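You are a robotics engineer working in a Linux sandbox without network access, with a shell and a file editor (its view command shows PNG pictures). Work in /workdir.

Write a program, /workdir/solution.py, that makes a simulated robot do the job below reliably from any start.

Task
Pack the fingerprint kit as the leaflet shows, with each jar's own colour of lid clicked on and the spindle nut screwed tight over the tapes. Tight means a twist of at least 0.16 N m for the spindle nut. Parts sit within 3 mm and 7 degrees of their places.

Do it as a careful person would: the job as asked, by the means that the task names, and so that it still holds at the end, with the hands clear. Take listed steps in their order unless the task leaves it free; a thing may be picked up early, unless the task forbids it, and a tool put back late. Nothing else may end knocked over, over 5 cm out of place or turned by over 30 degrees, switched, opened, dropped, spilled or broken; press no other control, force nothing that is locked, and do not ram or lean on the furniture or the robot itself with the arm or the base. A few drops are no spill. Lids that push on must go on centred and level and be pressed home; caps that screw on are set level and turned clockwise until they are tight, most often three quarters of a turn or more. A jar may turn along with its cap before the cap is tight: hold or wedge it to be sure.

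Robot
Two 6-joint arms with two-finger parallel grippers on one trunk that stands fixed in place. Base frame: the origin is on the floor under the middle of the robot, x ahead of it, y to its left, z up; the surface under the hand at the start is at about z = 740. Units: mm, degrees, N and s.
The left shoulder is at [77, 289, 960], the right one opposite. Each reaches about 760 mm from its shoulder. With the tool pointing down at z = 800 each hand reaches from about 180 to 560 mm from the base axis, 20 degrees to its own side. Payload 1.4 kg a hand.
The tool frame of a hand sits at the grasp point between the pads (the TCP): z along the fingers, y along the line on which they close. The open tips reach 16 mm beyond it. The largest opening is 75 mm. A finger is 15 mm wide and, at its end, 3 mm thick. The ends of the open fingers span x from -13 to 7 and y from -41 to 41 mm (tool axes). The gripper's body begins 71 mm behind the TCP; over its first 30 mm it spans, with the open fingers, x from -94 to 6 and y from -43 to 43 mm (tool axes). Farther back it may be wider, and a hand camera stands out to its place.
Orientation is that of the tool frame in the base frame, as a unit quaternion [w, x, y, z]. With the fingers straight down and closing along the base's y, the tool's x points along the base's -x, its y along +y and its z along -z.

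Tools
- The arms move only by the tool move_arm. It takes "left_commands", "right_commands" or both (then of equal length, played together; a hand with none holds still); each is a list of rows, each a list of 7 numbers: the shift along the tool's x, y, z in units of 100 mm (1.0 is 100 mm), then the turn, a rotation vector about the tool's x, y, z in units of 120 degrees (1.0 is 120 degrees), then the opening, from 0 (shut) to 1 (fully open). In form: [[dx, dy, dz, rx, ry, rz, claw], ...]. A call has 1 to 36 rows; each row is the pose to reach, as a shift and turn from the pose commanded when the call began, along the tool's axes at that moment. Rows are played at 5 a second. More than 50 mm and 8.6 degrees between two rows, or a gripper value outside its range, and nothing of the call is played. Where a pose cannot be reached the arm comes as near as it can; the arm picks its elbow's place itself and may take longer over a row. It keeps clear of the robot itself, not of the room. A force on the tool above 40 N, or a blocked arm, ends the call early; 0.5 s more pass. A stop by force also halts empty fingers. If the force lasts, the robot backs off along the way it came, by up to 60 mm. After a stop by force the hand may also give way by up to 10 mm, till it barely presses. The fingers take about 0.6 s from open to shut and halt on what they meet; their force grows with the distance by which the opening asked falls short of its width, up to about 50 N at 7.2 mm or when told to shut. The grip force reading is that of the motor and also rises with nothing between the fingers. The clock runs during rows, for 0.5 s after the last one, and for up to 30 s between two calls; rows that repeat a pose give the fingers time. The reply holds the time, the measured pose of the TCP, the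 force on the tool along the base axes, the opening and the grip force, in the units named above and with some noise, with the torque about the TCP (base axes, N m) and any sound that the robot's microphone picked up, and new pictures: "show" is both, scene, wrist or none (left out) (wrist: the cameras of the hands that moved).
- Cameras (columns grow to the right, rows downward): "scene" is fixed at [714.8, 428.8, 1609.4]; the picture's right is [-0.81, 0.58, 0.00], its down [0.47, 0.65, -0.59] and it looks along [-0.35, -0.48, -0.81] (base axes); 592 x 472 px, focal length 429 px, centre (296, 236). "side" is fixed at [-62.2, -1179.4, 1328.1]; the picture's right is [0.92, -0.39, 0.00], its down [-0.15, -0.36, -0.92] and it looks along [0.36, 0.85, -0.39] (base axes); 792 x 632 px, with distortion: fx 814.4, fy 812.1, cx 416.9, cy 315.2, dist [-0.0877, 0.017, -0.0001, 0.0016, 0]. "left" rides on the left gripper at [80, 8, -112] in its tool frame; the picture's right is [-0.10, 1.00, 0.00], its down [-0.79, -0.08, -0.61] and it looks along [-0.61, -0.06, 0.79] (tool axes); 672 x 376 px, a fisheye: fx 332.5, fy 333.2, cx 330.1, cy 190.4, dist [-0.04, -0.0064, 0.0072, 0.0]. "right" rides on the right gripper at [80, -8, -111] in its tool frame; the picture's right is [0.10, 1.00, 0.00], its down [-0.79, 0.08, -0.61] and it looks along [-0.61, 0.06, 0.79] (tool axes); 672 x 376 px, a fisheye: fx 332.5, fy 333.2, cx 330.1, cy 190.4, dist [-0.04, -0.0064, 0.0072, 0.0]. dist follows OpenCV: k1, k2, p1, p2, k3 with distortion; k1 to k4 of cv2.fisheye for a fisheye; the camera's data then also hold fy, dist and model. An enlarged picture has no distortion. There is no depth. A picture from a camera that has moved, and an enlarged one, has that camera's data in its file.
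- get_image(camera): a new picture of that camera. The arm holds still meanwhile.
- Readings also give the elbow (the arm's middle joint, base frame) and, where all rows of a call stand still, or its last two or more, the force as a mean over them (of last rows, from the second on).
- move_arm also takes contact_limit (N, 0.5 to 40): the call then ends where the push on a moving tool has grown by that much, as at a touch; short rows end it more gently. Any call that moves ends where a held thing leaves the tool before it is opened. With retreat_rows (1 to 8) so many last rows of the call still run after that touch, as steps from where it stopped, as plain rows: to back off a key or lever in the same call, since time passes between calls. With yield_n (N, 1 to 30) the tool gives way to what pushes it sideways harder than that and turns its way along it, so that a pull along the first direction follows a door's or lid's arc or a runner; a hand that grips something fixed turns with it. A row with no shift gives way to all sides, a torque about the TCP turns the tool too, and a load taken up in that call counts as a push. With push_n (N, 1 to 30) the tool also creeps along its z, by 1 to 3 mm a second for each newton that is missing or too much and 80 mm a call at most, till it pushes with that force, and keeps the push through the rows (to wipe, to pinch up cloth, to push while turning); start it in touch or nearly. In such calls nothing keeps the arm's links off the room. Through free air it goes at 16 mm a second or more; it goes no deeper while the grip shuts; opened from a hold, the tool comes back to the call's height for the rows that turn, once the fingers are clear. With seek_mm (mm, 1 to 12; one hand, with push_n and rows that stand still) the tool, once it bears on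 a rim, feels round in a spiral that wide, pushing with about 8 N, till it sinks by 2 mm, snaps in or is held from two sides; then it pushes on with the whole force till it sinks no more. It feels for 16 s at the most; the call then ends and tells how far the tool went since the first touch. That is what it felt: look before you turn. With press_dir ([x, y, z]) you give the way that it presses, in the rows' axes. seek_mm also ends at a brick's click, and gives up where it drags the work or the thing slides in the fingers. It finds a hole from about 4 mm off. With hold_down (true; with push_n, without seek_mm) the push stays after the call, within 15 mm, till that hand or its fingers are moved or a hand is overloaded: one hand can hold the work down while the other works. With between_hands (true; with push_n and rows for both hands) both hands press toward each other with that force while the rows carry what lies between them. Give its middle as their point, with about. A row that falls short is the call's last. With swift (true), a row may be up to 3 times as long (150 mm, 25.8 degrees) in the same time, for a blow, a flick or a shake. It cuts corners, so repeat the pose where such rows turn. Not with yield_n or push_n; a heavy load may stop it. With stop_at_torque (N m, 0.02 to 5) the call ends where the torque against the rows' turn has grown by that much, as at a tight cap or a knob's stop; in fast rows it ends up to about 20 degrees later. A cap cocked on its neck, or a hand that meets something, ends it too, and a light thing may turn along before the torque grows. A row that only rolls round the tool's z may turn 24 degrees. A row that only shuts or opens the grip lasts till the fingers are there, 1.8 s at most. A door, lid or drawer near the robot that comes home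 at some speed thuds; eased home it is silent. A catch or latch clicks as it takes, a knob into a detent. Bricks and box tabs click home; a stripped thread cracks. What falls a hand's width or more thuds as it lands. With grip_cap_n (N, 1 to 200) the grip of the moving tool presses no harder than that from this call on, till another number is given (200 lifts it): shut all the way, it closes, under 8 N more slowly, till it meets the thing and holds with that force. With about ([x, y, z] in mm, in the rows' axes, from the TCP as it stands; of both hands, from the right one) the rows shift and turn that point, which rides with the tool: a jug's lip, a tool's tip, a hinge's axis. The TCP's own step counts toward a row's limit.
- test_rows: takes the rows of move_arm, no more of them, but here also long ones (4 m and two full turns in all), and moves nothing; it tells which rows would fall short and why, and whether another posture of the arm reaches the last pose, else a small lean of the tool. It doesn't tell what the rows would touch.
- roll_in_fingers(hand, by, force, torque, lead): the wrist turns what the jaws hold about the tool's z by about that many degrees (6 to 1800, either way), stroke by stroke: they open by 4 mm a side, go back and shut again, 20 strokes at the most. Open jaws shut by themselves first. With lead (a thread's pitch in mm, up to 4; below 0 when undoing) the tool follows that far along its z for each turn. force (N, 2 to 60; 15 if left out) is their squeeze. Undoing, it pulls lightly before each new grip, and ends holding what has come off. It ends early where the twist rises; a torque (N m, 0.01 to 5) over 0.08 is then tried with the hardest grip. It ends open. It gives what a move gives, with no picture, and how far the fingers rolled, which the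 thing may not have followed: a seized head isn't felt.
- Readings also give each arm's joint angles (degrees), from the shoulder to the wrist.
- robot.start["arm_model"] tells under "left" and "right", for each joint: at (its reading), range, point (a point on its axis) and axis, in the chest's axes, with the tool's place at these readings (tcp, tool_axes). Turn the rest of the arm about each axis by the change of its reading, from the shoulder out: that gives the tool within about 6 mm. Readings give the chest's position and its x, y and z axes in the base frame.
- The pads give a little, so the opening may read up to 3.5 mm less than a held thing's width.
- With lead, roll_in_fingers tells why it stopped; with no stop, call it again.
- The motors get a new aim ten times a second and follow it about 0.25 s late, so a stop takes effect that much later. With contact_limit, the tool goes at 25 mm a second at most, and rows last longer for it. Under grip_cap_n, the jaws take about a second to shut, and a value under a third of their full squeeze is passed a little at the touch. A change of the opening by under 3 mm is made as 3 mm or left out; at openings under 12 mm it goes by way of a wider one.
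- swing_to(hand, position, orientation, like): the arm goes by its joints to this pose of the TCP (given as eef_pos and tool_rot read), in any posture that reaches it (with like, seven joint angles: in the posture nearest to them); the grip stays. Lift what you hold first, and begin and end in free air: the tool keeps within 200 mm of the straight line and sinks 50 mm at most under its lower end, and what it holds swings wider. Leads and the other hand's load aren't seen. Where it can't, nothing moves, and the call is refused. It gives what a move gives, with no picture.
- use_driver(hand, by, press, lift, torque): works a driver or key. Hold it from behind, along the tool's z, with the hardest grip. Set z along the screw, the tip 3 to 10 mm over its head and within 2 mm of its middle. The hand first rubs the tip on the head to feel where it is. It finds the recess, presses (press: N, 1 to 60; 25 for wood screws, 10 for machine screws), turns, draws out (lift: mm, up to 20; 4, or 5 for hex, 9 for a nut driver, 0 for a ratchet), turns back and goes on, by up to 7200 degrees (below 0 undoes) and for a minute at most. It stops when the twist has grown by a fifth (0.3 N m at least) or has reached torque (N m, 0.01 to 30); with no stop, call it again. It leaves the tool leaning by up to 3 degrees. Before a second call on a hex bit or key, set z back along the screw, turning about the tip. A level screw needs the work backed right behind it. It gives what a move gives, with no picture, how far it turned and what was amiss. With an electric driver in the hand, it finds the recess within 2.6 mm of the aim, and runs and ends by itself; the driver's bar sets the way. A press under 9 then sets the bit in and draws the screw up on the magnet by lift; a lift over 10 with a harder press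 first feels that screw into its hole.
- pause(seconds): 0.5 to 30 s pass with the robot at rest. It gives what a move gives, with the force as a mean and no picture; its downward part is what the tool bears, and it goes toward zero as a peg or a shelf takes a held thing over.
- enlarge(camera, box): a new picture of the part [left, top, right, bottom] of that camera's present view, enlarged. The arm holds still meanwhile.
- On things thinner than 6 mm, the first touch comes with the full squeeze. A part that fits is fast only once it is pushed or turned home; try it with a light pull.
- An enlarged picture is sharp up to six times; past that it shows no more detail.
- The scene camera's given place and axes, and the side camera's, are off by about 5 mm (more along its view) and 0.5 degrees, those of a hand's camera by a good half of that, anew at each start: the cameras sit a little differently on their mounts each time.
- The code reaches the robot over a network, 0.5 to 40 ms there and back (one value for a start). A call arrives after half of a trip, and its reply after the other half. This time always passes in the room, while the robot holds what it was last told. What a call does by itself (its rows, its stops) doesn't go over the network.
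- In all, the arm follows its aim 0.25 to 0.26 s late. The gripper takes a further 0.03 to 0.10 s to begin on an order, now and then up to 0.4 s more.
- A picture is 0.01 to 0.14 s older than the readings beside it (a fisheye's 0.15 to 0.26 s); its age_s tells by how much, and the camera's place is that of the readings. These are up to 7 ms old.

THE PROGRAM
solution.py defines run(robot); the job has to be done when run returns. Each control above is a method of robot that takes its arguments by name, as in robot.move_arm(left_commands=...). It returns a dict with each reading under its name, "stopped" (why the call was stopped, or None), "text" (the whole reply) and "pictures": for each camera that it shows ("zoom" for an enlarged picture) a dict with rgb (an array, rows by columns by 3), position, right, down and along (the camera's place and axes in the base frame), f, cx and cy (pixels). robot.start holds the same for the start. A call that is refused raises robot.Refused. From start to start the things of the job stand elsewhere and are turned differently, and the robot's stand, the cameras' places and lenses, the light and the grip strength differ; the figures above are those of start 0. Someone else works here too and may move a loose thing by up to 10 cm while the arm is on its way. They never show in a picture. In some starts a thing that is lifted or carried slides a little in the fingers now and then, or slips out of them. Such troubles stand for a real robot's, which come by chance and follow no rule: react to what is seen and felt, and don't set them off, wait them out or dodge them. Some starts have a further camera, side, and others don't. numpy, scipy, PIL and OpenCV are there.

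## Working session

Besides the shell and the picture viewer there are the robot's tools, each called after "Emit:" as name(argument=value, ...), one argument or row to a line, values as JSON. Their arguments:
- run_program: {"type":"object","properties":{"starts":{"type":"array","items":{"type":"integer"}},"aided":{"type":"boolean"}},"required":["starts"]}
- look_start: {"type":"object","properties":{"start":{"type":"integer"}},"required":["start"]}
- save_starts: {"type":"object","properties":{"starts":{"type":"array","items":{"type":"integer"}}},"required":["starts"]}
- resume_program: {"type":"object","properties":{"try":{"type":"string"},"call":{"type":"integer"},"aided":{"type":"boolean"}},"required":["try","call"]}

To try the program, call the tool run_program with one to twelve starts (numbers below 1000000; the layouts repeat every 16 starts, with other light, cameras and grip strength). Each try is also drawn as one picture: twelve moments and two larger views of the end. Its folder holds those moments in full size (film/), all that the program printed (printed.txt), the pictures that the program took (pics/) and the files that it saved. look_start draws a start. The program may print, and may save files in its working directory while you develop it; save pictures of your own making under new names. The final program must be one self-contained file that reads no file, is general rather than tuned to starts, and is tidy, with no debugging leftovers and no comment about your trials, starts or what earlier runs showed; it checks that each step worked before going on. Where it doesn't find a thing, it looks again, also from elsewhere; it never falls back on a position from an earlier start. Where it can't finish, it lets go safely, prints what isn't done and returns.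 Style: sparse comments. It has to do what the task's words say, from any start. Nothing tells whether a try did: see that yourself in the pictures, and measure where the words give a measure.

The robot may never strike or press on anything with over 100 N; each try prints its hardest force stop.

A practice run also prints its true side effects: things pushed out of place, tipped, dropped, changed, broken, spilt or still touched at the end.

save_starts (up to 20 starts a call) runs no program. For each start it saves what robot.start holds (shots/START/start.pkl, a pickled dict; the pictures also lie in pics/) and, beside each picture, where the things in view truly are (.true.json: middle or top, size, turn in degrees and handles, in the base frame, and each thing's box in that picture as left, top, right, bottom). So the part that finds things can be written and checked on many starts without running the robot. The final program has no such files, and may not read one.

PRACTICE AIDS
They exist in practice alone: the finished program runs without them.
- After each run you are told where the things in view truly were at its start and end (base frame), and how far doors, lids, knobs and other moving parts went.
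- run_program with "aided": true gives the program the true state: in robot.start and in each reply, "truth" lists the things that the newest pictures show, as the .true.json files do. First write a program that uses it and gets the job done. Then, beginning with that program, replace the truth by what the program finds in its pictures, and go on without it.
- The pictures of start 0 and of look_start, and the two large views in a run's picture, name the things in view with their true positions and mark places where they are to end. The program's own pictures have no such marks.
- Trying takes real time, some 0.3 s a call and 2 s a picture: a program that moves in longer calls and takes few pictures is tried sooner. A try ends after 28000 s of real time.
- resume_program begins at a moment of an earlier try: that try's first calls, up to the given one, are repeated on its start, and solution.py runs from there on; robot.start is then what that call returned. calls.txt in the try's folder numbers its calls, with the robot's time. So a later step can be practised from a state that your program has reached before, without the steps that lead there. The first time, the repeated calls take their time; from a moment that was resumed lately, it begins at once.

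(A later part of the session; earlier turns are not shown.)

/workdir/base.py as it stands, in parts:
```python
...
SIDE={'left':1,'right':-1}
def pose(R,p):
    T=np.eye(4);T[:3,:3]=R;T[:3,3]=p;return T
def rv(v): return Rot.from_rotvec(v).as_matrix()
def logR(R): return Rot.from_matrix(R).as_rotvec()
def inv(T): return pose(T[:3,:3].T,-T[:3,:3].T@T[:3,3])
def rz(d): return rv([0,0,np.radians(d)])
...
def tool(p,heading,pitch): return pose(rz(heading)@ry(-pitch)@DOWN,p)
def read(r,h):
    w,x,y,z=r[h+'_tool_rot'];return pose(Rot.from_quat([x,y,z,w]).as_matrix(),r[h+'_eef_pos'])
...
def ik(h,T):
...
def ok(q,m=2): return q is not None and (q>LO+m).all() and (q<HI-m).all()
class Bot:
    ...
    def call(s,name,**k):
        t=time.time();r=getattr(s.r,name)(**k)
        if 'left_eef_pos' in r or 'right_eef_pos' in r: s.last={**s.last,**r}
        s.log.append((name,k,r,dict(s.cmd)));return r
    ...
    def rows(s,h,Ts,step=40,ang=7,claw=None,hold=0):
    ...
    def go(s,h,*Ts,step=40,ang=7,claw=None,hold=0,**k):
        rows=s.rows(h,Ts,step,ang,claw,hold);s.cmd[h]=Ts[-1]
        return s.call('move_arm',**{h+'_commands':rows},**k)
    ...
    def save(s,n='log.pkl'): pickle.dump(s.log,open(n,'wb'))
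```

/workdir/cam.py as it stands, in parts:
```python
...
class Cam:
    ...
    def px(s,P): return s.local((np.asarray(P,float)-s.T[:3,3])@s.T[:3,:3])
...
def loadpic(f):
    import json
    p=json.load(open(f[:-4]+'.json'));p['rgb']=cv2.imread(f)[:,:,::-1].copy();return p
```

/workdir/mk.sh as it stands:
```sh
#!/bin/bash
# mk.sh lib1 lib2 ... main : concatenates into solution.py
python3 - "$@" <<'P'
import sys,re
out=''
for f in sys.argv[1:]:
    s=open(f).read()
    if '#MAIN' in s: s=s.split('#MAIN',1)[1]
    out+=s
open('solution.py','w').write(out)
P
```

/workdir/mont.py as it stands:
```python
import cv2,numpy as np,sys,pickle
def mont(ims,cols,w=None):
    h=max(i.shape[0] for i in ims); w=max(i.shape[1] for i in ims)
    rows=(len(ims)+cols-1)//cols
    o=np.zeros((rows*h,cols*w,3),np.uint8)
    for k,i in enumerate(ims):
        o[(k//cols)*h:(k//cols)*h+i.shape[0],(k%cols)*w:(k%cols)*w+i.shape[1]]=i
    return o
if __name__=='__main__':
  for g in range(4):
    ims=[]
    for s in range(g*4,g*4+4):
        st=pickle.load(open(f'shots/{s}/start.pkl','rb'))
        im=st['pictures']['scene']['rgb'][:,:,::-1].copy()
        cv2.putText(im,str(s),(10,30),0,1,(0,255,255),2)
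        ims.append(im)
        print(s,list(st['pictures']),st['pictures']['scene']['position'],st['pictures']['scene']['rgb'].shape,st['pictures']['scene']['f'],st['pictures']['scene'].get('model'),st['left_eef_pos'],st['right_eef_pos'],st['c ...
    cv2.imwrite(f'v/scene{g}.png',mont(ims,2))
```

View /workdir/v/a.png

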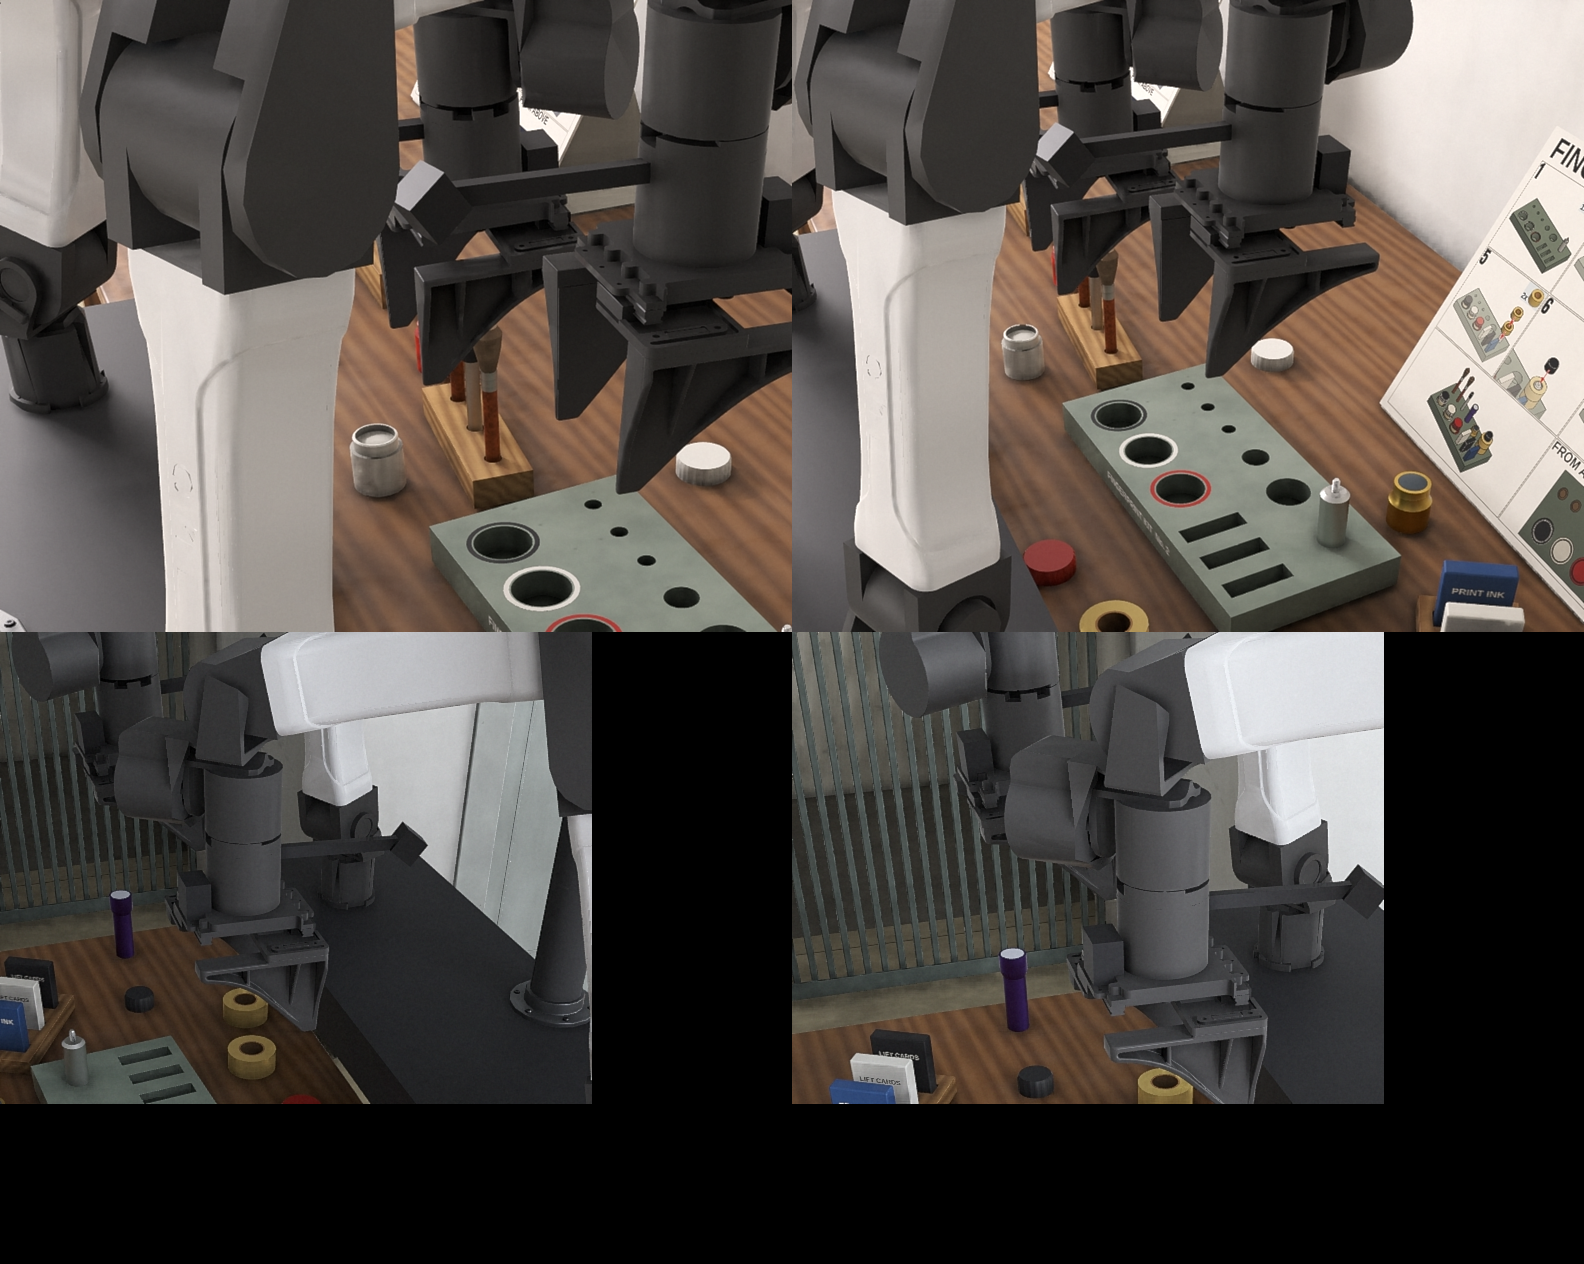

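View /workdir/v/b.png

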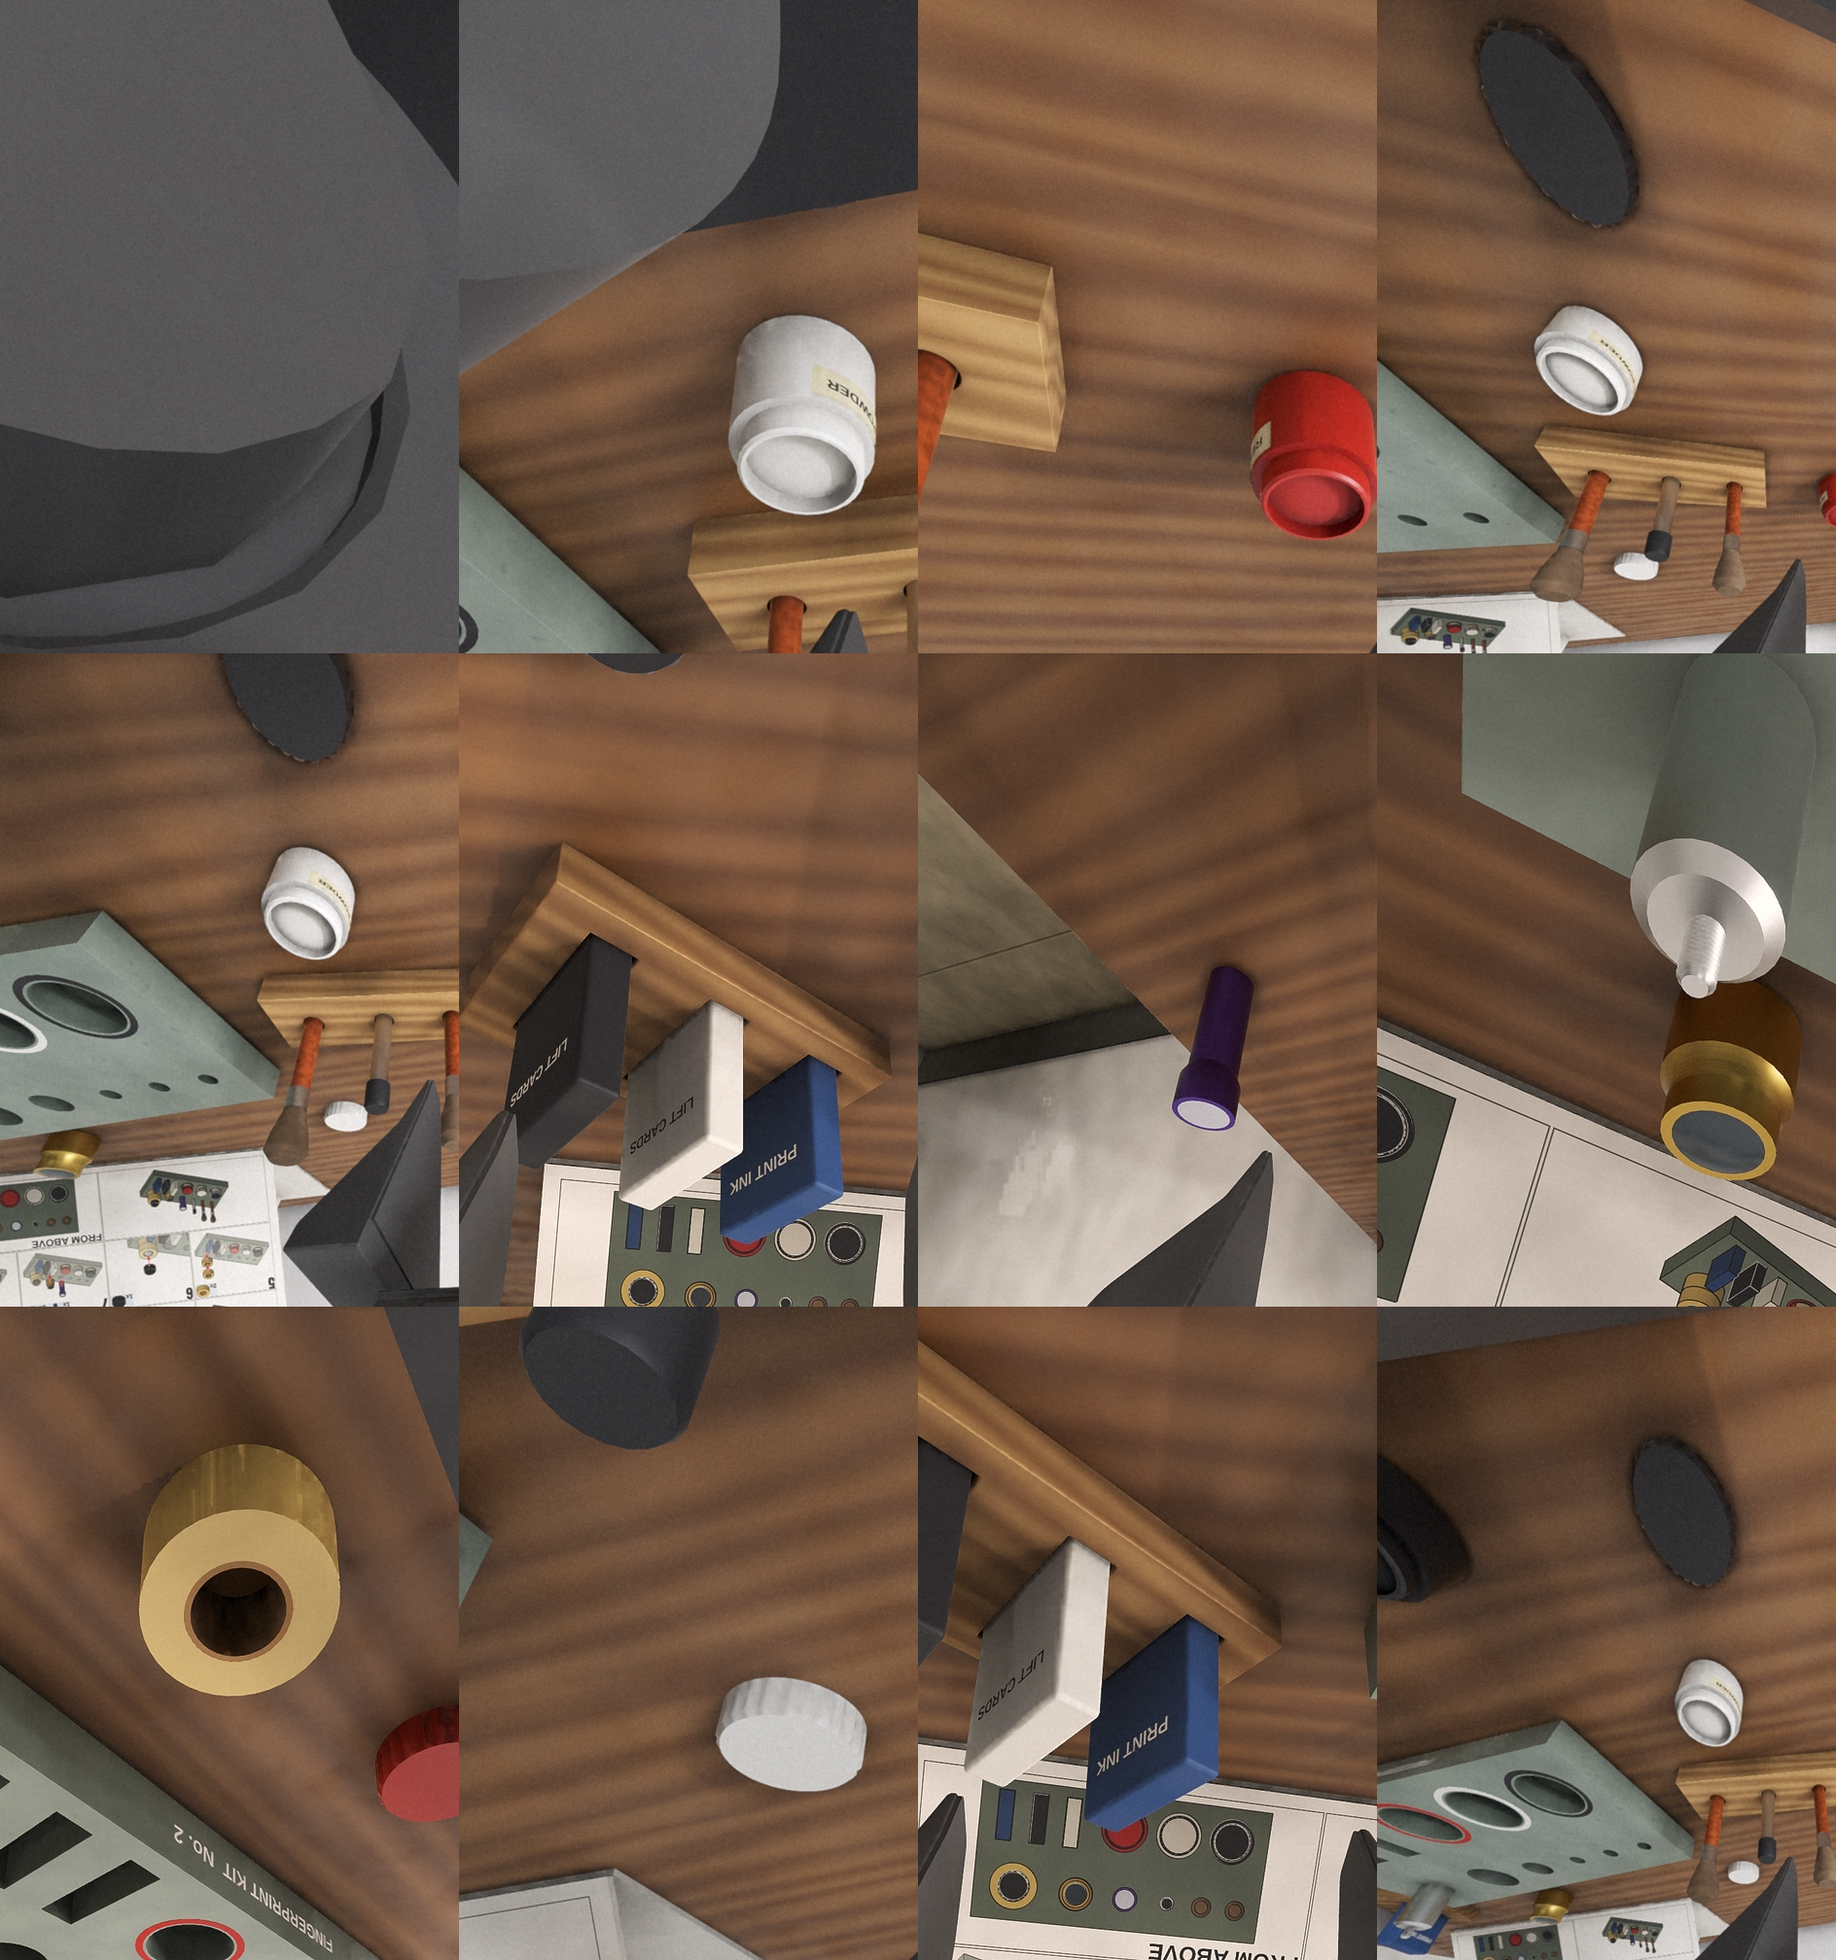

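```bash
cd /workdir; ls; ls runs; python3 -c "
from mont import *
d='runs/006_start6/'
ims=[cv2.resize(cv2.imread(d+f'z{i}_side.png')[:,130:662],None,fx=.7,fy=.7,interpolation=cv2.INTER_AREA) for i in (2,3,5,6,9,10,11,15)]
cv2.imwrite('v/a.png',mont(ims,4))
"
```

```text
base.py
cam.py
exp.py
kin0.py
mk.sh
mont.py
pics
runs
shots
solution.py
start0
v
002_start1
003_start0
005_start9
006_start6
```

View /workdir/v/a.png

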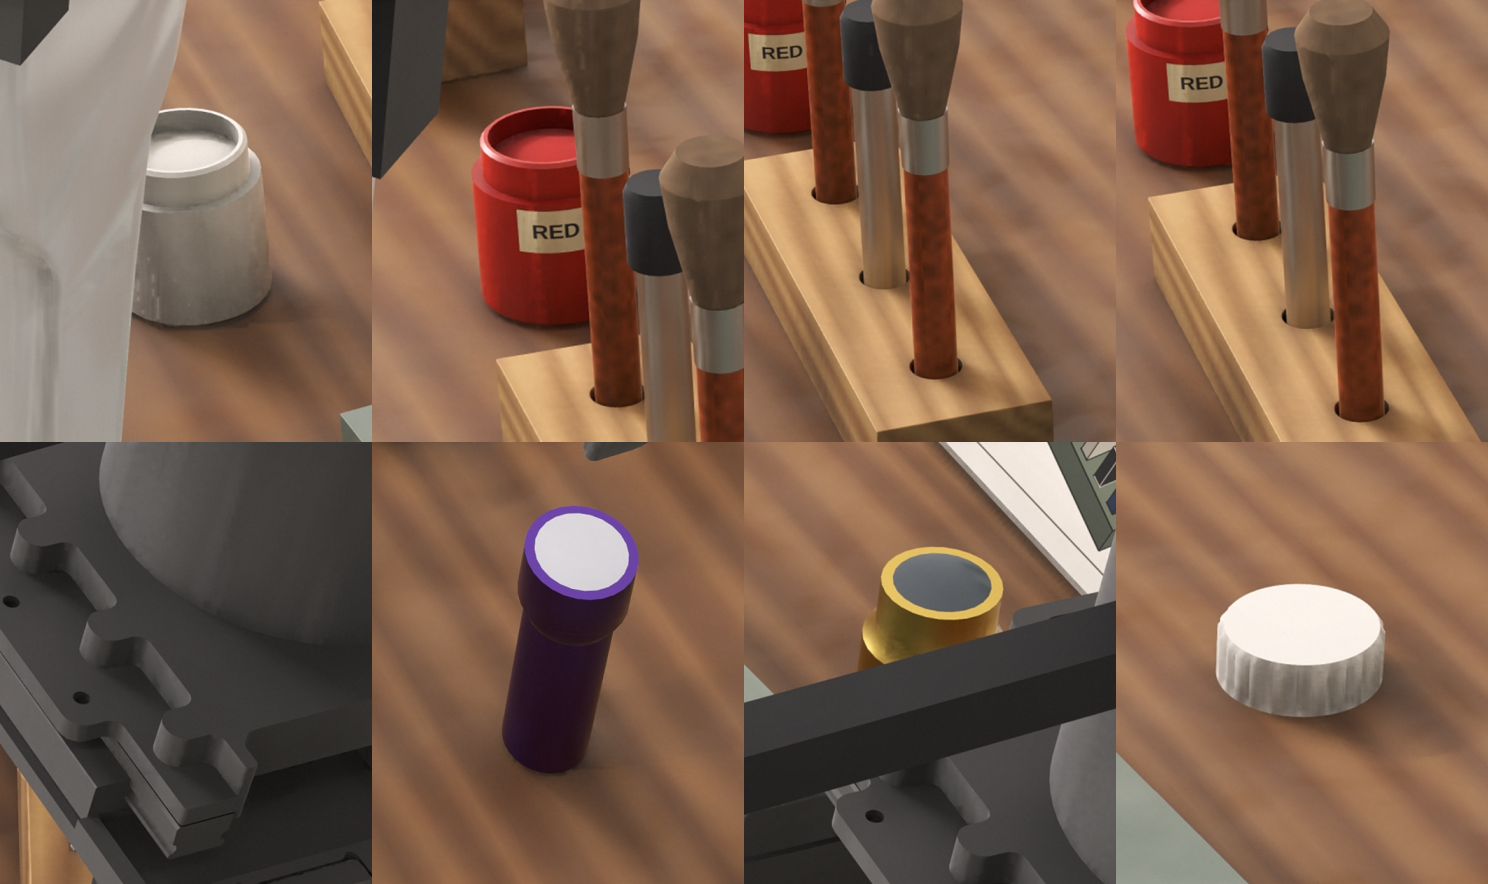

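```bash
cd /workdir; cat > cadfit.py <<'E'
from cam import *
import glob
from scipy.optimize import least_squares
G0=dict(b0=-140,b1=-98,b2=-56,xt=-5,xl=53,yb=41,yw=-41,w0=-125,w1=-60,w2=5,s0=66,s1=104,s2=142,ys=-41,rb=6.8,rt=12.8,rl=19.8,ro=27.3,sw=8.75,sl=28.75,rw=22)
def model(g):
    P=[];N=[];K=[]
    def circ(x,y,r,n,k):
        a=np.arange(n)*2*np.pi/n;u=np.c_[np.cos(a),np.sin(a),0*a];P.append([x,y,0]+r*u);N.append(-u);K.extend([k]*n)
    def rect(x,y,a,b,na,nb,sg,k):
        for s in (1,-1):
            t=(np.arange(nb)+.5)/nb*2-1;P.append(np.c_[0*t+x+s*a,y+t*(b-1.5),0*t]);N.append(np.tile([s*sg,0,0],(nb,1)))
            t=(np.arange(na)+.5)/na*2-1;P.append(np.c_[x+t*(a-1.5),0*t+y+s*b,0*t]);N.append(np.tile([0,s*sg,0],(na,1)))
        K.extend([k]*(2*na+2*nb))
    for i in range(3):
        circ(g[f'b{i}'],g['yb'],g['rb'],16,0);circ(g[f'w{i}'],g['yw'],g['ro'],40,0 if i==0 else 1);rect(g[f's{i}'],g['ys'],g['sw'],g['sl'],5,14,-1,0)
    circ(g['w1'],g['yw'],g['rw'],30,0)
    circ(g['xt'],g['yb'],g['rt'],24,0);circ(g['xl'],g['yb'],g['rl'],32,0);rect(0,0,170,80,60,30,1,1)
    return np.vstack(P),np.vstack(N).astype(float),np.array(K)
def prep(c,sig=.7): return cv2.GaussianBlur(np.log(c.rgb.astype(np.float32)+12),(0,0),sig)
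def normals(c,X,Nw,Tw):
    uv=c.px(X);t=c.px(X+Tw*.1)-uv;n=np.c_[-t[:,1],t[:,0]];n/=np.linalg.norm(n,axis=1,keepdims=True)+1e-12
    n*=np.sign(((c.px(X+Nw*.1)-uv)*n).sum(1))[:,None];return uv,n
def search(im,uv,n,L,dark):
    s=np.arange(-L-1,L+1.01,.5);g=(uv[:,None]+n[:,None]*s[None,:,None]).astype(np.float32)
    p=cv2.remap(im,g[...,0],g[...,1],cv2.INTER_LINEAR,borderMode=cv2.BORDER_REPLICATE)
    d=p[:,2:]-p[:,:-2];m=np.linalg.norm(d,axis=2);m=np.where(dark[:,None],np.maximum(-d.sum(2),0)/1.73,m);s=s[1:-1]
    pk=(m[:,1:-1]>=m[:,2:])&(m[:,1:-1]>m[:,:-2]);sc=np.where(pk,m[:,1:-1],0)*np.exp(-.5*(s[1:-1]/L)**2)
    j=sc.argmax(1)+1;i=np.arange(len(j));a,b,e=m[i,j-1],m[i,j],m[i,j+1]
    return s[j]+.25*(a-e)/np.minimum(a-2*b+e,-1e-9),np.where(sc.max(1)>0,b,0)
def mv(T,x): return T@pose(rv(x[3:]),x[:3])
def track(c,T,g=G0,Ls=(8,5,3,2,2),coarse=0):
    P,N,K=model(g);im=prep(c);Tg=np.cross(N,[0,0,1.])
    if coarse:
        b=prep(c,2.5).sum(2);gx=cv2.Sobel(b,cv2.CV_32F,1,0)/8;gy=cv2.Sobel(b,cv2.CV_32F,0,1)/8
        mg=np.hypot(gx,gy)+.1;gx/=mg;gy/=mg;best=(-1e9,None);k=K==0
        for ro in np.radians(np.arange(-6,7,2)):
          for dz in (-10,0,10):
            T1=c.T@pose(rv([0,0,ro]),[0,0,dz])@inv(c.T)@T
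            uv,n=normals(c,P[k]@T1[:3,:3].T+T1[:3,3],N[k]@T1[:3,:3].T,Tg[k]@T1[:3,:3].T)
            sh=np.stack(np.meshgrid(*[np.arange(-coarse,coarse+1,2.)]*2),-1).reshape(-1,1,2);q=(uv+sh).astype(np.float32)
            sc=-(cv2.remap(gx,q[...,0],q[...,1],0)*n[:,0]+cv2.remap(gy,q[...,0],q[...,1],0)*n[:,1]).sum(1)
            if sc.max()>best[0]: d=sh[sc.argmax(),0]/c.f;best=(sc.max(),c.T@pose(rv([-d[1],d[0],0]),[0,0,0])@inv(c.T)@T1)
        T=best[1]
    for L in Ls:
        uv,n=normals(c,P@T[:3,:3].T+T[:3,3],N@T[:3,:3].T,Tg@T[:3,:3].T)
        d,m=search(im,uv,n,L,K==0);v=(m>.06)&(uv>4).all(1)&(uv<[c.w-4,c.h-4]).all(1)
        tgt=uv+n*d[:,None]
        f=lambda x,T=T:(lambda X:((c.px(P[v]@X[:3,:3].T+X[:3,3])-tgt[v])*n[v]).sum(1))(mv(T,x))
        r=least_squares(f,np.zeros(6),loss='cauchy',f_scale=L/6,x_scale=[1,1,1,.01,.01,.01]);T=mv(T,r.x)
    good=np.where(v)[0][np.abs(r.fun)<1]
    return T,good,tgt,n,np.median(np.abs(r.fun))
if __name__=='__main__':
    views=[]
    W=pose(rz(-90),[356,-18,770])
    for f in sorted(glob.glob('runs/005_start9/pics/*_right.png'))[1:10]: views.append((f,W,30))
    W=pose(rz(5),[383,-36,770])
    for f in ['runs/003_start0/pics/007_zoom.png','runs/003_start0/pics/008_zoom.png']: views.append((f,W,40))
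    D=[]
    for f,W,co in views:
        c=Cam(loadpic(f));T,good,tgt,n,e=track(c,W,coarse=co);D.append([c,T,good,tgt,n]);print(f,len(good),round(e,2),(inv(W)@T)[:3,3],np.degrees(logR((inv(W)@T)[:3,:3])))
    g=dict(G0);ks=list(g)
    for it in range(2):
        def f(x):
            P=model(dict(zip(ks,x)))[0];o=[]
            for i,(c,T,good,tgt,n) in enumerate(D):
                X=mv(T,x[len(ks)+6*i:][:6]);o.append(((c.px(P[good]@X[:3,:3].T+X[:3,3])-tgt[good])*n[good]).sum(1))
            return np.concatenate(o)
        r=least_squares(f,np.r_[[g[k] for k in ks],np.zeros(6*len(D))],loss='soft_l1',f_scale=.3,x_scale='jac');g=dict(zip(ks,r.x))
        print({k:round(float(v),2) for k,v in g.items()},np.median(np.abs(r.fun)))
        for d in D: d[1:]=track(d[0],d[1],g,(2,2))[:4]
E
time python3 cadfit.py
```

```text
runs/005_start9/pics/001_right.png 387 0.38 [-9.    6.68 -1.2 ] [-2.75  0.75 -4.92]
runs/005_start9/pics/003_right.png 376 0.4 [ 2.49  7.84 -7.52] [-2.08  1.03 -5.23]
runs/005_start9/pics/004_right.png 354 0.35 [  3.44   7.47 -11.6 ] [-2.43  0.72 -5.37]
runs/005_start9/pics/005_right.png 272 0.39 [-5.69 -5.05  1.09] [-3.09  0.09 -2.93]
runs/005_start9/pics/007_right.png 199 0.38 [  3.09 -10.77   2.61] [-3.06 -0.08 -2.19]
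runs/005_start9/pics/008_right.png 408 0.39 [ 9.38 10.31  2.68] [-2.56  0.61 -8.15]
runs/005_start9/pics/009_right.png 351 0.4 [ 3.89 -4.18  2.12] [-3.32  0.6  -0.86]
runs/005_start9/pics/011_right.png 327 0.37 [-8.34  7.76  2.86] [-2.71  4.33 -7.71]
runs/005_start9/pics/012_right.png 349 0.33 [5.15 2.04 2.41] [-3.49  0.73 -6.09]
runs/003_start0/pics/007_zoom.png 477 0.23 [-6.55  1.3  10.6 ] [0.08 0.09 0.29]
runs/003_start0/pics/008_zoom.png 439 0.3 [-6.4  -7.14  4.61] [-0.04  0.36  0.07]
{'b0': -139.87, 'b1': -97.96, 'b2': -55.88, 'xt': -4.93, 'xl': 53.02, 'yb': 41.59, 'yw': -40.37, 'w0': -124.97, 'w1': -59.95, 'w2': 4.94, 's0': 65.92, 's1': 103.87, 's2': 141.92, 'ys': -40.36, 'rb': 6.28, 'rt': 12.38, 'rl': 19.45, 'ro': 26.96, 'sw': 8.51, 'sl': 28.49, 'rw': 21.64} 0.1805827119993795
{'b0': -139.7, 'b1': -97.84, 'b2': -55.81, 'xt': -4.92, 'xl': 53.05, 'yb': 41.91, 'yw': -39.96, 'w0': -124.95, 'w1': -59.95, 'w2': 4.95, 's0': 65.9, 's1': 103.84, 's2': 141.87, 'ys': -39.98, 'rb': 6.08, 'rt': 12.24, 'rl': 19.37, 'ro': 26.89, 'sw': 8.5, 'sl': 28.43, 'rw': 21.58} 0.18889207149172005
real	0m3.604s
user	0m4.996s
sys	0m0.157s
```

```bash
cd /workdir; for gm in 1 1.6 2.2; do sed "s|return cv2.GaussianBlur(np.log(c.rgb.astype(np.float32)+12),(0,0),sig)|return cv2.GaussianBlur((c.rgb.astype(np.float32)/100)**$gm,(0,0),sig)|; s/m>.06/m>.03/; s/b=prep(c,2.5).sum(2)/b=cv2.GaussianBlur(np.log(c.rgb.astype(np.float32)+12),(0,0),2.5).sum(2)/" cadfit.py > /tmp/cf.py; echo gamma $gm; PYTHONPATH=. python3 /tmp/cf.py | tail -4; done
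```

```text
gamma 1
gamma 1.6
gamma 2.2Traceback (most recent call last):
  File "/tmp/cf.py", line 1, in <module>
    from cam import *
  File "/workdir/cam.py", line 1, in <module>
    from base import *
  File "/workdir/base.py", line 1, in <module>
    import numpy as np, cv2, pickle, time
ModuleNotFoundError: No module named 'cv2'
Traceback (most recent call last):
  File "/tmp/cf.py", line 1, in <module>
    from cam import *
  File "/workdir/cam.py", line 1, in <module>
    from base import *
  File "/workdir/base.py", line 1, in <module>
    import numpy as np, cv2, pickle, time
ModuleNotFoundError: No module named 'cv2'
Traceback (most recent call last):
  File "/tmp/cf.py", line 1, in <module>
    from cam import *
  File "/workdir/cam.py", line 1, in <module>
    from base import *
  File "/workdir/base.py", line 1, in <module>
    import numpy as np, cv2, pickle, time
ModuleNotFoundError: No module named 'cv2'
```

```bash
cd /workdir; for gm in 1 1.6 2.2; do sed "s|return cv2.GaussianBlur(np.log(c.rgb.astype(np.float32)+12),(0,0),sig)|return cv2.GaussianBlur((c.rgb.astype(np.float32)/100)**$gm,(0,0),sig)|; s/m>.06/m>.03/; s/b=prep(c,2.5).sum(2)/b=cv2.GaussianBlur(np.log(c.rgb.astype(np.float32)+12),(0,0),2.5).sum(2)/" cadfit.py > cf_tmp.py; echo gamma $gm; python3 cf_tmp.py | tail -4; done; rm cf_tmp.py
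```

```text
gamma 1
runs/003_start0/pics/007_zoom.png 485 0.22 [-6.68  1.07 10.73] [0.11 0.1  0.31]
runs/003_start0/pics/008_zoom.png 436 0.3 [-6.39 -7.14  4.56] [-0.13  0.33  0.07]
{'b0': -140.01, 'b1': -98.05, 'b2': -56.0, 'xt': -5.02, 'xl': 53.0, 'yb': 41.77, 'yw': -40.29, 'w0': -125.04, 'w1': -60.04, 'w2': 4.93, 's0': 65.92, 's1': 103.9, 's2': 141.93, 'ys': -40.33, 'rb': 6.47, 'rt': 12.56, 'rl': 19.62, 'ro': 26.99, 'sw': 8.67, 'sl': 28.65, 'rw': 22.18} 0.13783628234175177
{'b0': -139.87, 'b1': -97.91, 'b2': -55.86, 'xt': -4.94, 'xl': 53.03, 'yb': 41.97, 'yw': -39.92, 'w0': -124.98, 'w1': -59.99, 'w2': 4.96, 's0': 65.92, 's1': 103.88, 's2': 141.9, 'ys': -39.99, 'rb': 6.46, 'rt': 12.52, 'rl': 19.59, 'ro': 26.96, 'sw': 8.67, 'sl': 28.61, 'rw': 22.28} 0.13237545492969524
gamma 1.6
runs/003_start0/pics/007_zoom.png 488 0.22 [-6.75  0.94 10.8 ] [0.12 0.11 0.3 ]
runs/003_start0/pics/008_zoom.png 449 0.35 [-5.54 -6.29  6.62] [-0.32 -0.06  0.18]
{'b0': -140.05, 'b1': -98.06, 'b2': -56.0, 'xt': -4.99, 'xl': 53.01, 'yb': 41.83, 'yw': -40.23, 'w0': -125.08, 'w1': -60.07, 'w2': 4.97, 's0': 65.97, 's1': 103.93, 's2': 141.95, 'ys': -40.28, 'rb': 6.69, 'rt': 12.73, 'rl': 19.76, 'ro': 27.04, 'sw': 8.78, 'sl': 28.78, 'rw': 22.59} 0.11931020930475017
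{'b0': -139.93, 'b1': -97.96, 'b2': -55.91, 'xt': -4.97, 'xl': 53.02, 'yb': 42.01, 'yw': -39.89, 'w0': -125.02, 'w1': -60.03, 'w2': 4.98, 's0': 65.96, 's1': 103.92, 's2': 141.92, 'ys': -39.98, 'rb': 6.69, 'rt': 12.7, 'rl': 19.73, 'ro': 27.01, 'sw': 8.78, 'sl': 28.75, 'rw': 22.77} 0.12049943993318454
gamma 2.2
runs/003_start0/pics/007_zoom.png 491 0.24 [-6.82  0.78 10.87] [0.13 0.12 0.31]
runs/003_start0/pics/008_zoom.png 455 0.35 [-5.55 -6.21  6.62] [-0.27 -0.08  0.17]
{'b0': -140.09, 'b1': -98.1, 'b2': -56.04, 'xt': -5.0, 'xl': 53.01, 'yb': 41.87, 'yw': -40.2, 'w0': -125.12, 'w1': -60.1, 'w2': 4.99, 's0': 66.0, 's1': 103.97, 's2': 141.98, 'ys': -40.24, 'rb': 6.83, 'rt': 12.85, 'rl': 19.87, 'ro': 27.1, 'sw': 8.87, 'sl': 28.88, 'rw': 22.78} 0.13653837503099742
{'b0': -139.98, 'b1': -97.99, 'b2': -55.94, 'xt': -4.94, 'xl': 53.03, 'yb': 42.05, 'yw': -39.88, 'w0': -125.05, 'w1': -60.03, 'w2': 5.02, 's0': 66.0, 's1': 103.97, 's2': 141.97, 'ys': -39.98, 'rb': 6.83, 'rt': 12.84, 'rl': 19.85, 'ro': 27.06, 'sw': 8.87, 'sl': 28.86, 'rw': 22.97} 0.12920271325952098
```

```bash
cd /workdir; python3 - <<'E'
import re
s=open('cadfit.py').read()
s=s.replace("G0=dict(b0=-140,b1=-98,b2=-56,xt=-5,xl=53,yb=41,yw=-41,w0=-125,w1=-60,w2=5,s0=66,s1=104,s2=142,ys=-41,rb=6.8,rt=12.8,rl=19.8,ro=27.3,sw=8.75,sl=28.75,rw=22)","G0=dict(b0=-140,b1=-98,b2=-56,xt=-5,xl=53,yb=42,yw=-40,w0=-125,w1=-60,w2=5,s0=66,s1=104,s2=142,ys=-40,rb=6.75,rt=12.75,rl=19.75,ro=27.0,sw=8.8,sl=28.78,rw=22.8)")
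s=s.replace("return cv2.GaussianBlur(np.log(c.rgb.astype(np.float32)+12),(0,0),sig)","return cv2.GaussianBlur((c.rgb.astype(np.float32)/100)**1.8,(0,0),sig)").replace("m>.06","m>.03").replace("b=prep(c,2.5).sum(2)","b=cv2.GaussianBlur(np.log(c.rgb.astype(np.float32)+12),(0,0),2.5).sum(2)")
open('cadfit.py','w').write(s)
E
cat > an1.py <<'E'
from cadfit import *
L=pickle.load(open('runs/005_start9/log.pkl','rb'))
W=pose(rz(-90),[356,-18,770]);h='right'
for name,k,r,cmd in L[1:]:
    if h in r.get('pictures',{}) and h+'_eef_pos' in r:
        c=Cam(r['pictures'][h]);T,good,tgt,n,e=track(c,W,coarse=30)
        M=read(r,h);mount=inv(M)@c.T
        Tt=W@inv(T)@M
        q=ik(h,M);print(q,ik(h,Tt)-q,Tt[:3,3]-M[:3,3],len(good),round(e,2),ik(h,cmd[h])-q)
print(mount)
E
python3 an1.py
```

```text
[35.3  23.36 83.04 72.94 89.51  4.7 ] [ 0.67 -3.64  4.6  -2.44  1.82 -4.28] [-5.14 -9.5   0.96] 432 0.14 [ 0.48  0.73 -0.93  0.87  0.49  1.08]
[35.7  25.19 91.7  64.18 89.6   5.54] [ 1.94 -1.42  0.08  0.63  1.86 -3.23] [-3.48  1.48  7.9 ] 431 0.13 [ 0.07  0.44 -0.34 -1.17  0.4   0.24]
[35.77 28.18 96.77 56.37 89.62  5.61] [ 1.85 -2.03  0.05  0.92  1.86 -3.35] [-2.5   1.5  11.55] 414 0.13 [-0.    0.07  0.18 -1.58  0.38  0.16]
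[47.68 43.16 72.39 63.01 89.67  3.48] [ 0.46 -2.94  5.52 -4.64  2.11 -2.58] [ 0.84 -6.25 -3.22] 344 0.14 [ 0.04  0.05  0.08  1.3   0.33 -0.77]
[53.65 56.85 47.63 74.   89.68 -5.27] [ 0.72 -1.95  4.43 -4.69  2.16 -1.76] [ 3.91  2.22 -4.5 ] 257 0.15 [ 0.09  0.18 -0.14  1.48  0.32 -0.99]
[31.08 30.07 92.22 58.9  89.97 29.81] [ 2.82 -0.43  0.88 -2.13  1.79 -5.31] [-2.84  8.14 -2.55] 468 0.12 [-0.16 -0.58  0.44 -1.03  0.03  1.1 ]
[ 40.02  27.07  94.36  59.15  89.93 -48.2 ] [ 1.51 -0.25  0.79 -1.87  2.26  0.68] [ 1.28  5.16 -1.05] 443 0.15 [ 0.05 -0.43  0.22 -0.37  0.07 -1.73]
[ 39.53  15.09 114.25  27.32  89.1   -2.19] [ 1.87 -0.57  0.93  0.23  2.11 -7.46] [-3.98 -3.07 -0.87] 373 0.14 [ 0.05 -0.34  0.33 -1.66  0.72  1.81]
[33.61 30.54 91.07 57.86 90.6  62.68] [ 2.23 -1.22  1.96 -3.21  2.32 -4.02] [-3.14  5.58 -2.28] 406 0.13 [-0.01 -0.08  0.07  0.54 -0.6   0.92]
[42.37 35.09 86.08 58.81 90.26  3.94] [ 1.54 -0.86  1.48 -2.25  2.15  0.42] [-0.73  4.86 -1.48] 364 0.13 [ 0.13 -0.1   0.21 -0.1  -0.26 -1.44]
[42.09 35.59 85.22 59.06 90.3   2.47] [ 2.   -0.79  1.6  -2.44  2.19 -3.35] [-0.68  4.99 -2.23] 375 0.13 [ 0.03  0.04  0.03  0.06 -0.3  -0.34]
[41.67 36.42 83.86 59.59 90.3   2.15] [ 2.08 -0.97  1.79 -2.42  2.18 -3.24] [-1.68  5.05 -1.73] 371 0.12 [ 0.09 -0.13  0.32 -0.05 -0.3  -0.4 ]
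[42.   36.28 84.7  59.51 90.3   2.12] [ 1.66 -0.6   1.36 -2.36  2.21 -3.36] [ 1.37  3.72 -2.57] 369 0.13 [ 0.13 -0.65  0.55 -0.39 -0.3   0.  ]
[42.33 35.72 85.51 59.52 90.31  2.1 ] [ 1.65 -0.44  1.26 -2.23  2.22 -3.39] [ 1.24  3.38 -3.15] 379 0.14 [ 0.17 -0.73  0.79 -0.81 -0.31  0.4 ]
[42.38 35.32 86.17 59.26 90.31  2.14] [ 1.78 -0.58  1.52 -2.25  2.17 -3.48] [-0.15  3.22 -3.19] 377 0.12 [ 0.12 -0.32  0.13 -0.55 -0.31  0.36]
[42.66 35.61 85.32 59.26 90.17  2.27] [ 1.63 -0.78  1.59 -2.36  2.17 -3.51] [ 0.79  2.93 -2.22] 379 0.13 [ 0.25 -0.03  0.01 -0.18 -0.17  0.63]
[43.37 35.86 84.72 59.2  90.35  2.88] [ 1.61 -0.79  1.59 -2.28  2.11 -3.52] [ 0.4   2.79 -2.13] 375 0.14 [-0.06  0.32 -0.37  0.27 -0.35  0.43]
[42.95 35.91 85.2  59.39 90.29  2.82] [ 2.09 -0.52  1.14 -2.22  2.11 -3.39] [-0.45  6.25 -2.19] 374 0.13 [-0.05 -0.33  0.13 -0.3  -0.29  0.09]
[42.47 35.28 86.35 58.97 90.25  2.74] [ 2.17 -0.39  1.08 -2.06  2.09 -3.34] [-1.17  6.18 -2.69] 377 0.12 [ 0.03 -0.28 -0.05 -0.26 -0.25 -0.24]
[42.51 35.09 86.55 58.95 90.25  2.74] [ 1.88 -0.58  1.37 -2.15  2.09 -3.35] [-0.53  4.18 -2.62] 376 0.13 [-0.01 -0.1  -0.26 -0.24 -0.25 -0.24]
[42.54 35.03 86.05 59.06 90.32  2.77] [ 1.84 -0.52  1.45 -2.36  2.09 -3.39] [-0.13  4.23 -3.38] 381 0.12 [-0.04 -0.31 -0.26  0.43 -0.32 -0.27]
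[42.59 34.85 85.37 59.77 90.26  2.82] [ 1.77 -0.41  1.45 -2.5   2.1  -3.38] [ 0.46  4.27 -4.19] 378 0.13 [-0.09 -0.38 -0.11  0.51 -0.26 -0.32]
[42.61 34.92 85.73 59.74 90.33  2.84] [ 1.83 -0.6   1.39 -2.24  2.11 -3.34] [-0.05  4.16 -2.65] 382 0.12 [-0.11 -0.19  0.06 -0.25 -0.33 -0.34]
[42.58 34.85 86.36 59.03 90.27  2.81] [ 1.78 -0.64  1.35 -2.13  2.09 -3.37] [-0.01  3.83 -2.18] 382 0.13 [-0.08  0.14 -0.06 -0.32 -0.27 -0.31]
[42.58 34.98 86.5  58.65 90.32  2.81] [ 1.84 -0.62  1.34 -2.22  2.09 -3.37] [-0.01  4.41 -2.28] 378 0.12 [-0.08  0.01 -0.2   0.06 -0.32 -0.31]
[[   0.1    -0.79   -0.61   79.52]
 [   1.      0.08    0.06   -8.67]
 [   0.     -0.61    0.79 -112.19]
 [   0.      0.      0.      1.  ]]
```

```bash
cd /workdir
cat > exp.py <<'E'
from cam import *
#MAIN
def run(robot):
    b=Bot(robot);t=robot.start['truth'][0];W=pose(rz(t['yaw']),[*t['centre'][:2],770]);rng=np.random.default_rng(1)
    t0=time.time()
    park={h:tool([230,500*SIDE[h],1000],50*SIDE[h],0) for h in SIDE}
    for h in SIDE: b.go(h,park[h])
    for h in SIDE:
        n=0
        while n<26:
            P=W[:3,:3]@[rng.uniform(-130,130),rng.uniform(-40,40),0]+W[:3,3]
            d=P[:2]-[60,300*SIDE[h]];az=np.degrees(np.arctan2(d[1],d[0]))
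            pi=rng.uniform(-10,35);hd=az+rng.uniform(-60,60)
            T=tool(P+[0,0,rng.uniform(125,160)],hd,pi);T[:3,3]-=rz(hd)@[max(pi,0)*2.5,0,0]
            q=ik(h,T)
            if not ok(q,6) or q[2]<28 or T[1,3]*SIDE[h]<-160 or np.hypot(*(T[:2,3]-[60,300*SIDE[h]]))<280: continue
            if (T@[-95,0,-60,1])[0]>690: continue
            n+=1
            Tm=T.copy();Tm[:3,3]+=rng.uniform(-8,8,3)
            b.go(h,Tm,T,step=45,ang=8,hold=4,show='wrist')
        for cl in (1,.75,.5,.25,0):
            b.go(h,T,claw=cl,hold=6,show='wrist')
            b.call('enlarge',camera=h,box=[196,100,466,251])
        b.go(h,tool(T[:3,3]*[1,1,0]+[0,0,980],hd,10),park[h],claw=1,step=49,ang=8.4) if len(b.rows(h,[tool(T[:3,3]*[1,1,0]+[0,0,980],hd,10),park[h]],49,8.4))<37 else b.go(h,park[h],claw=1)
    print('rt',time.time()-t0)
    b.save()
E
./mk.sh base.py cam.py exp.py
```

```text
(no output)
```

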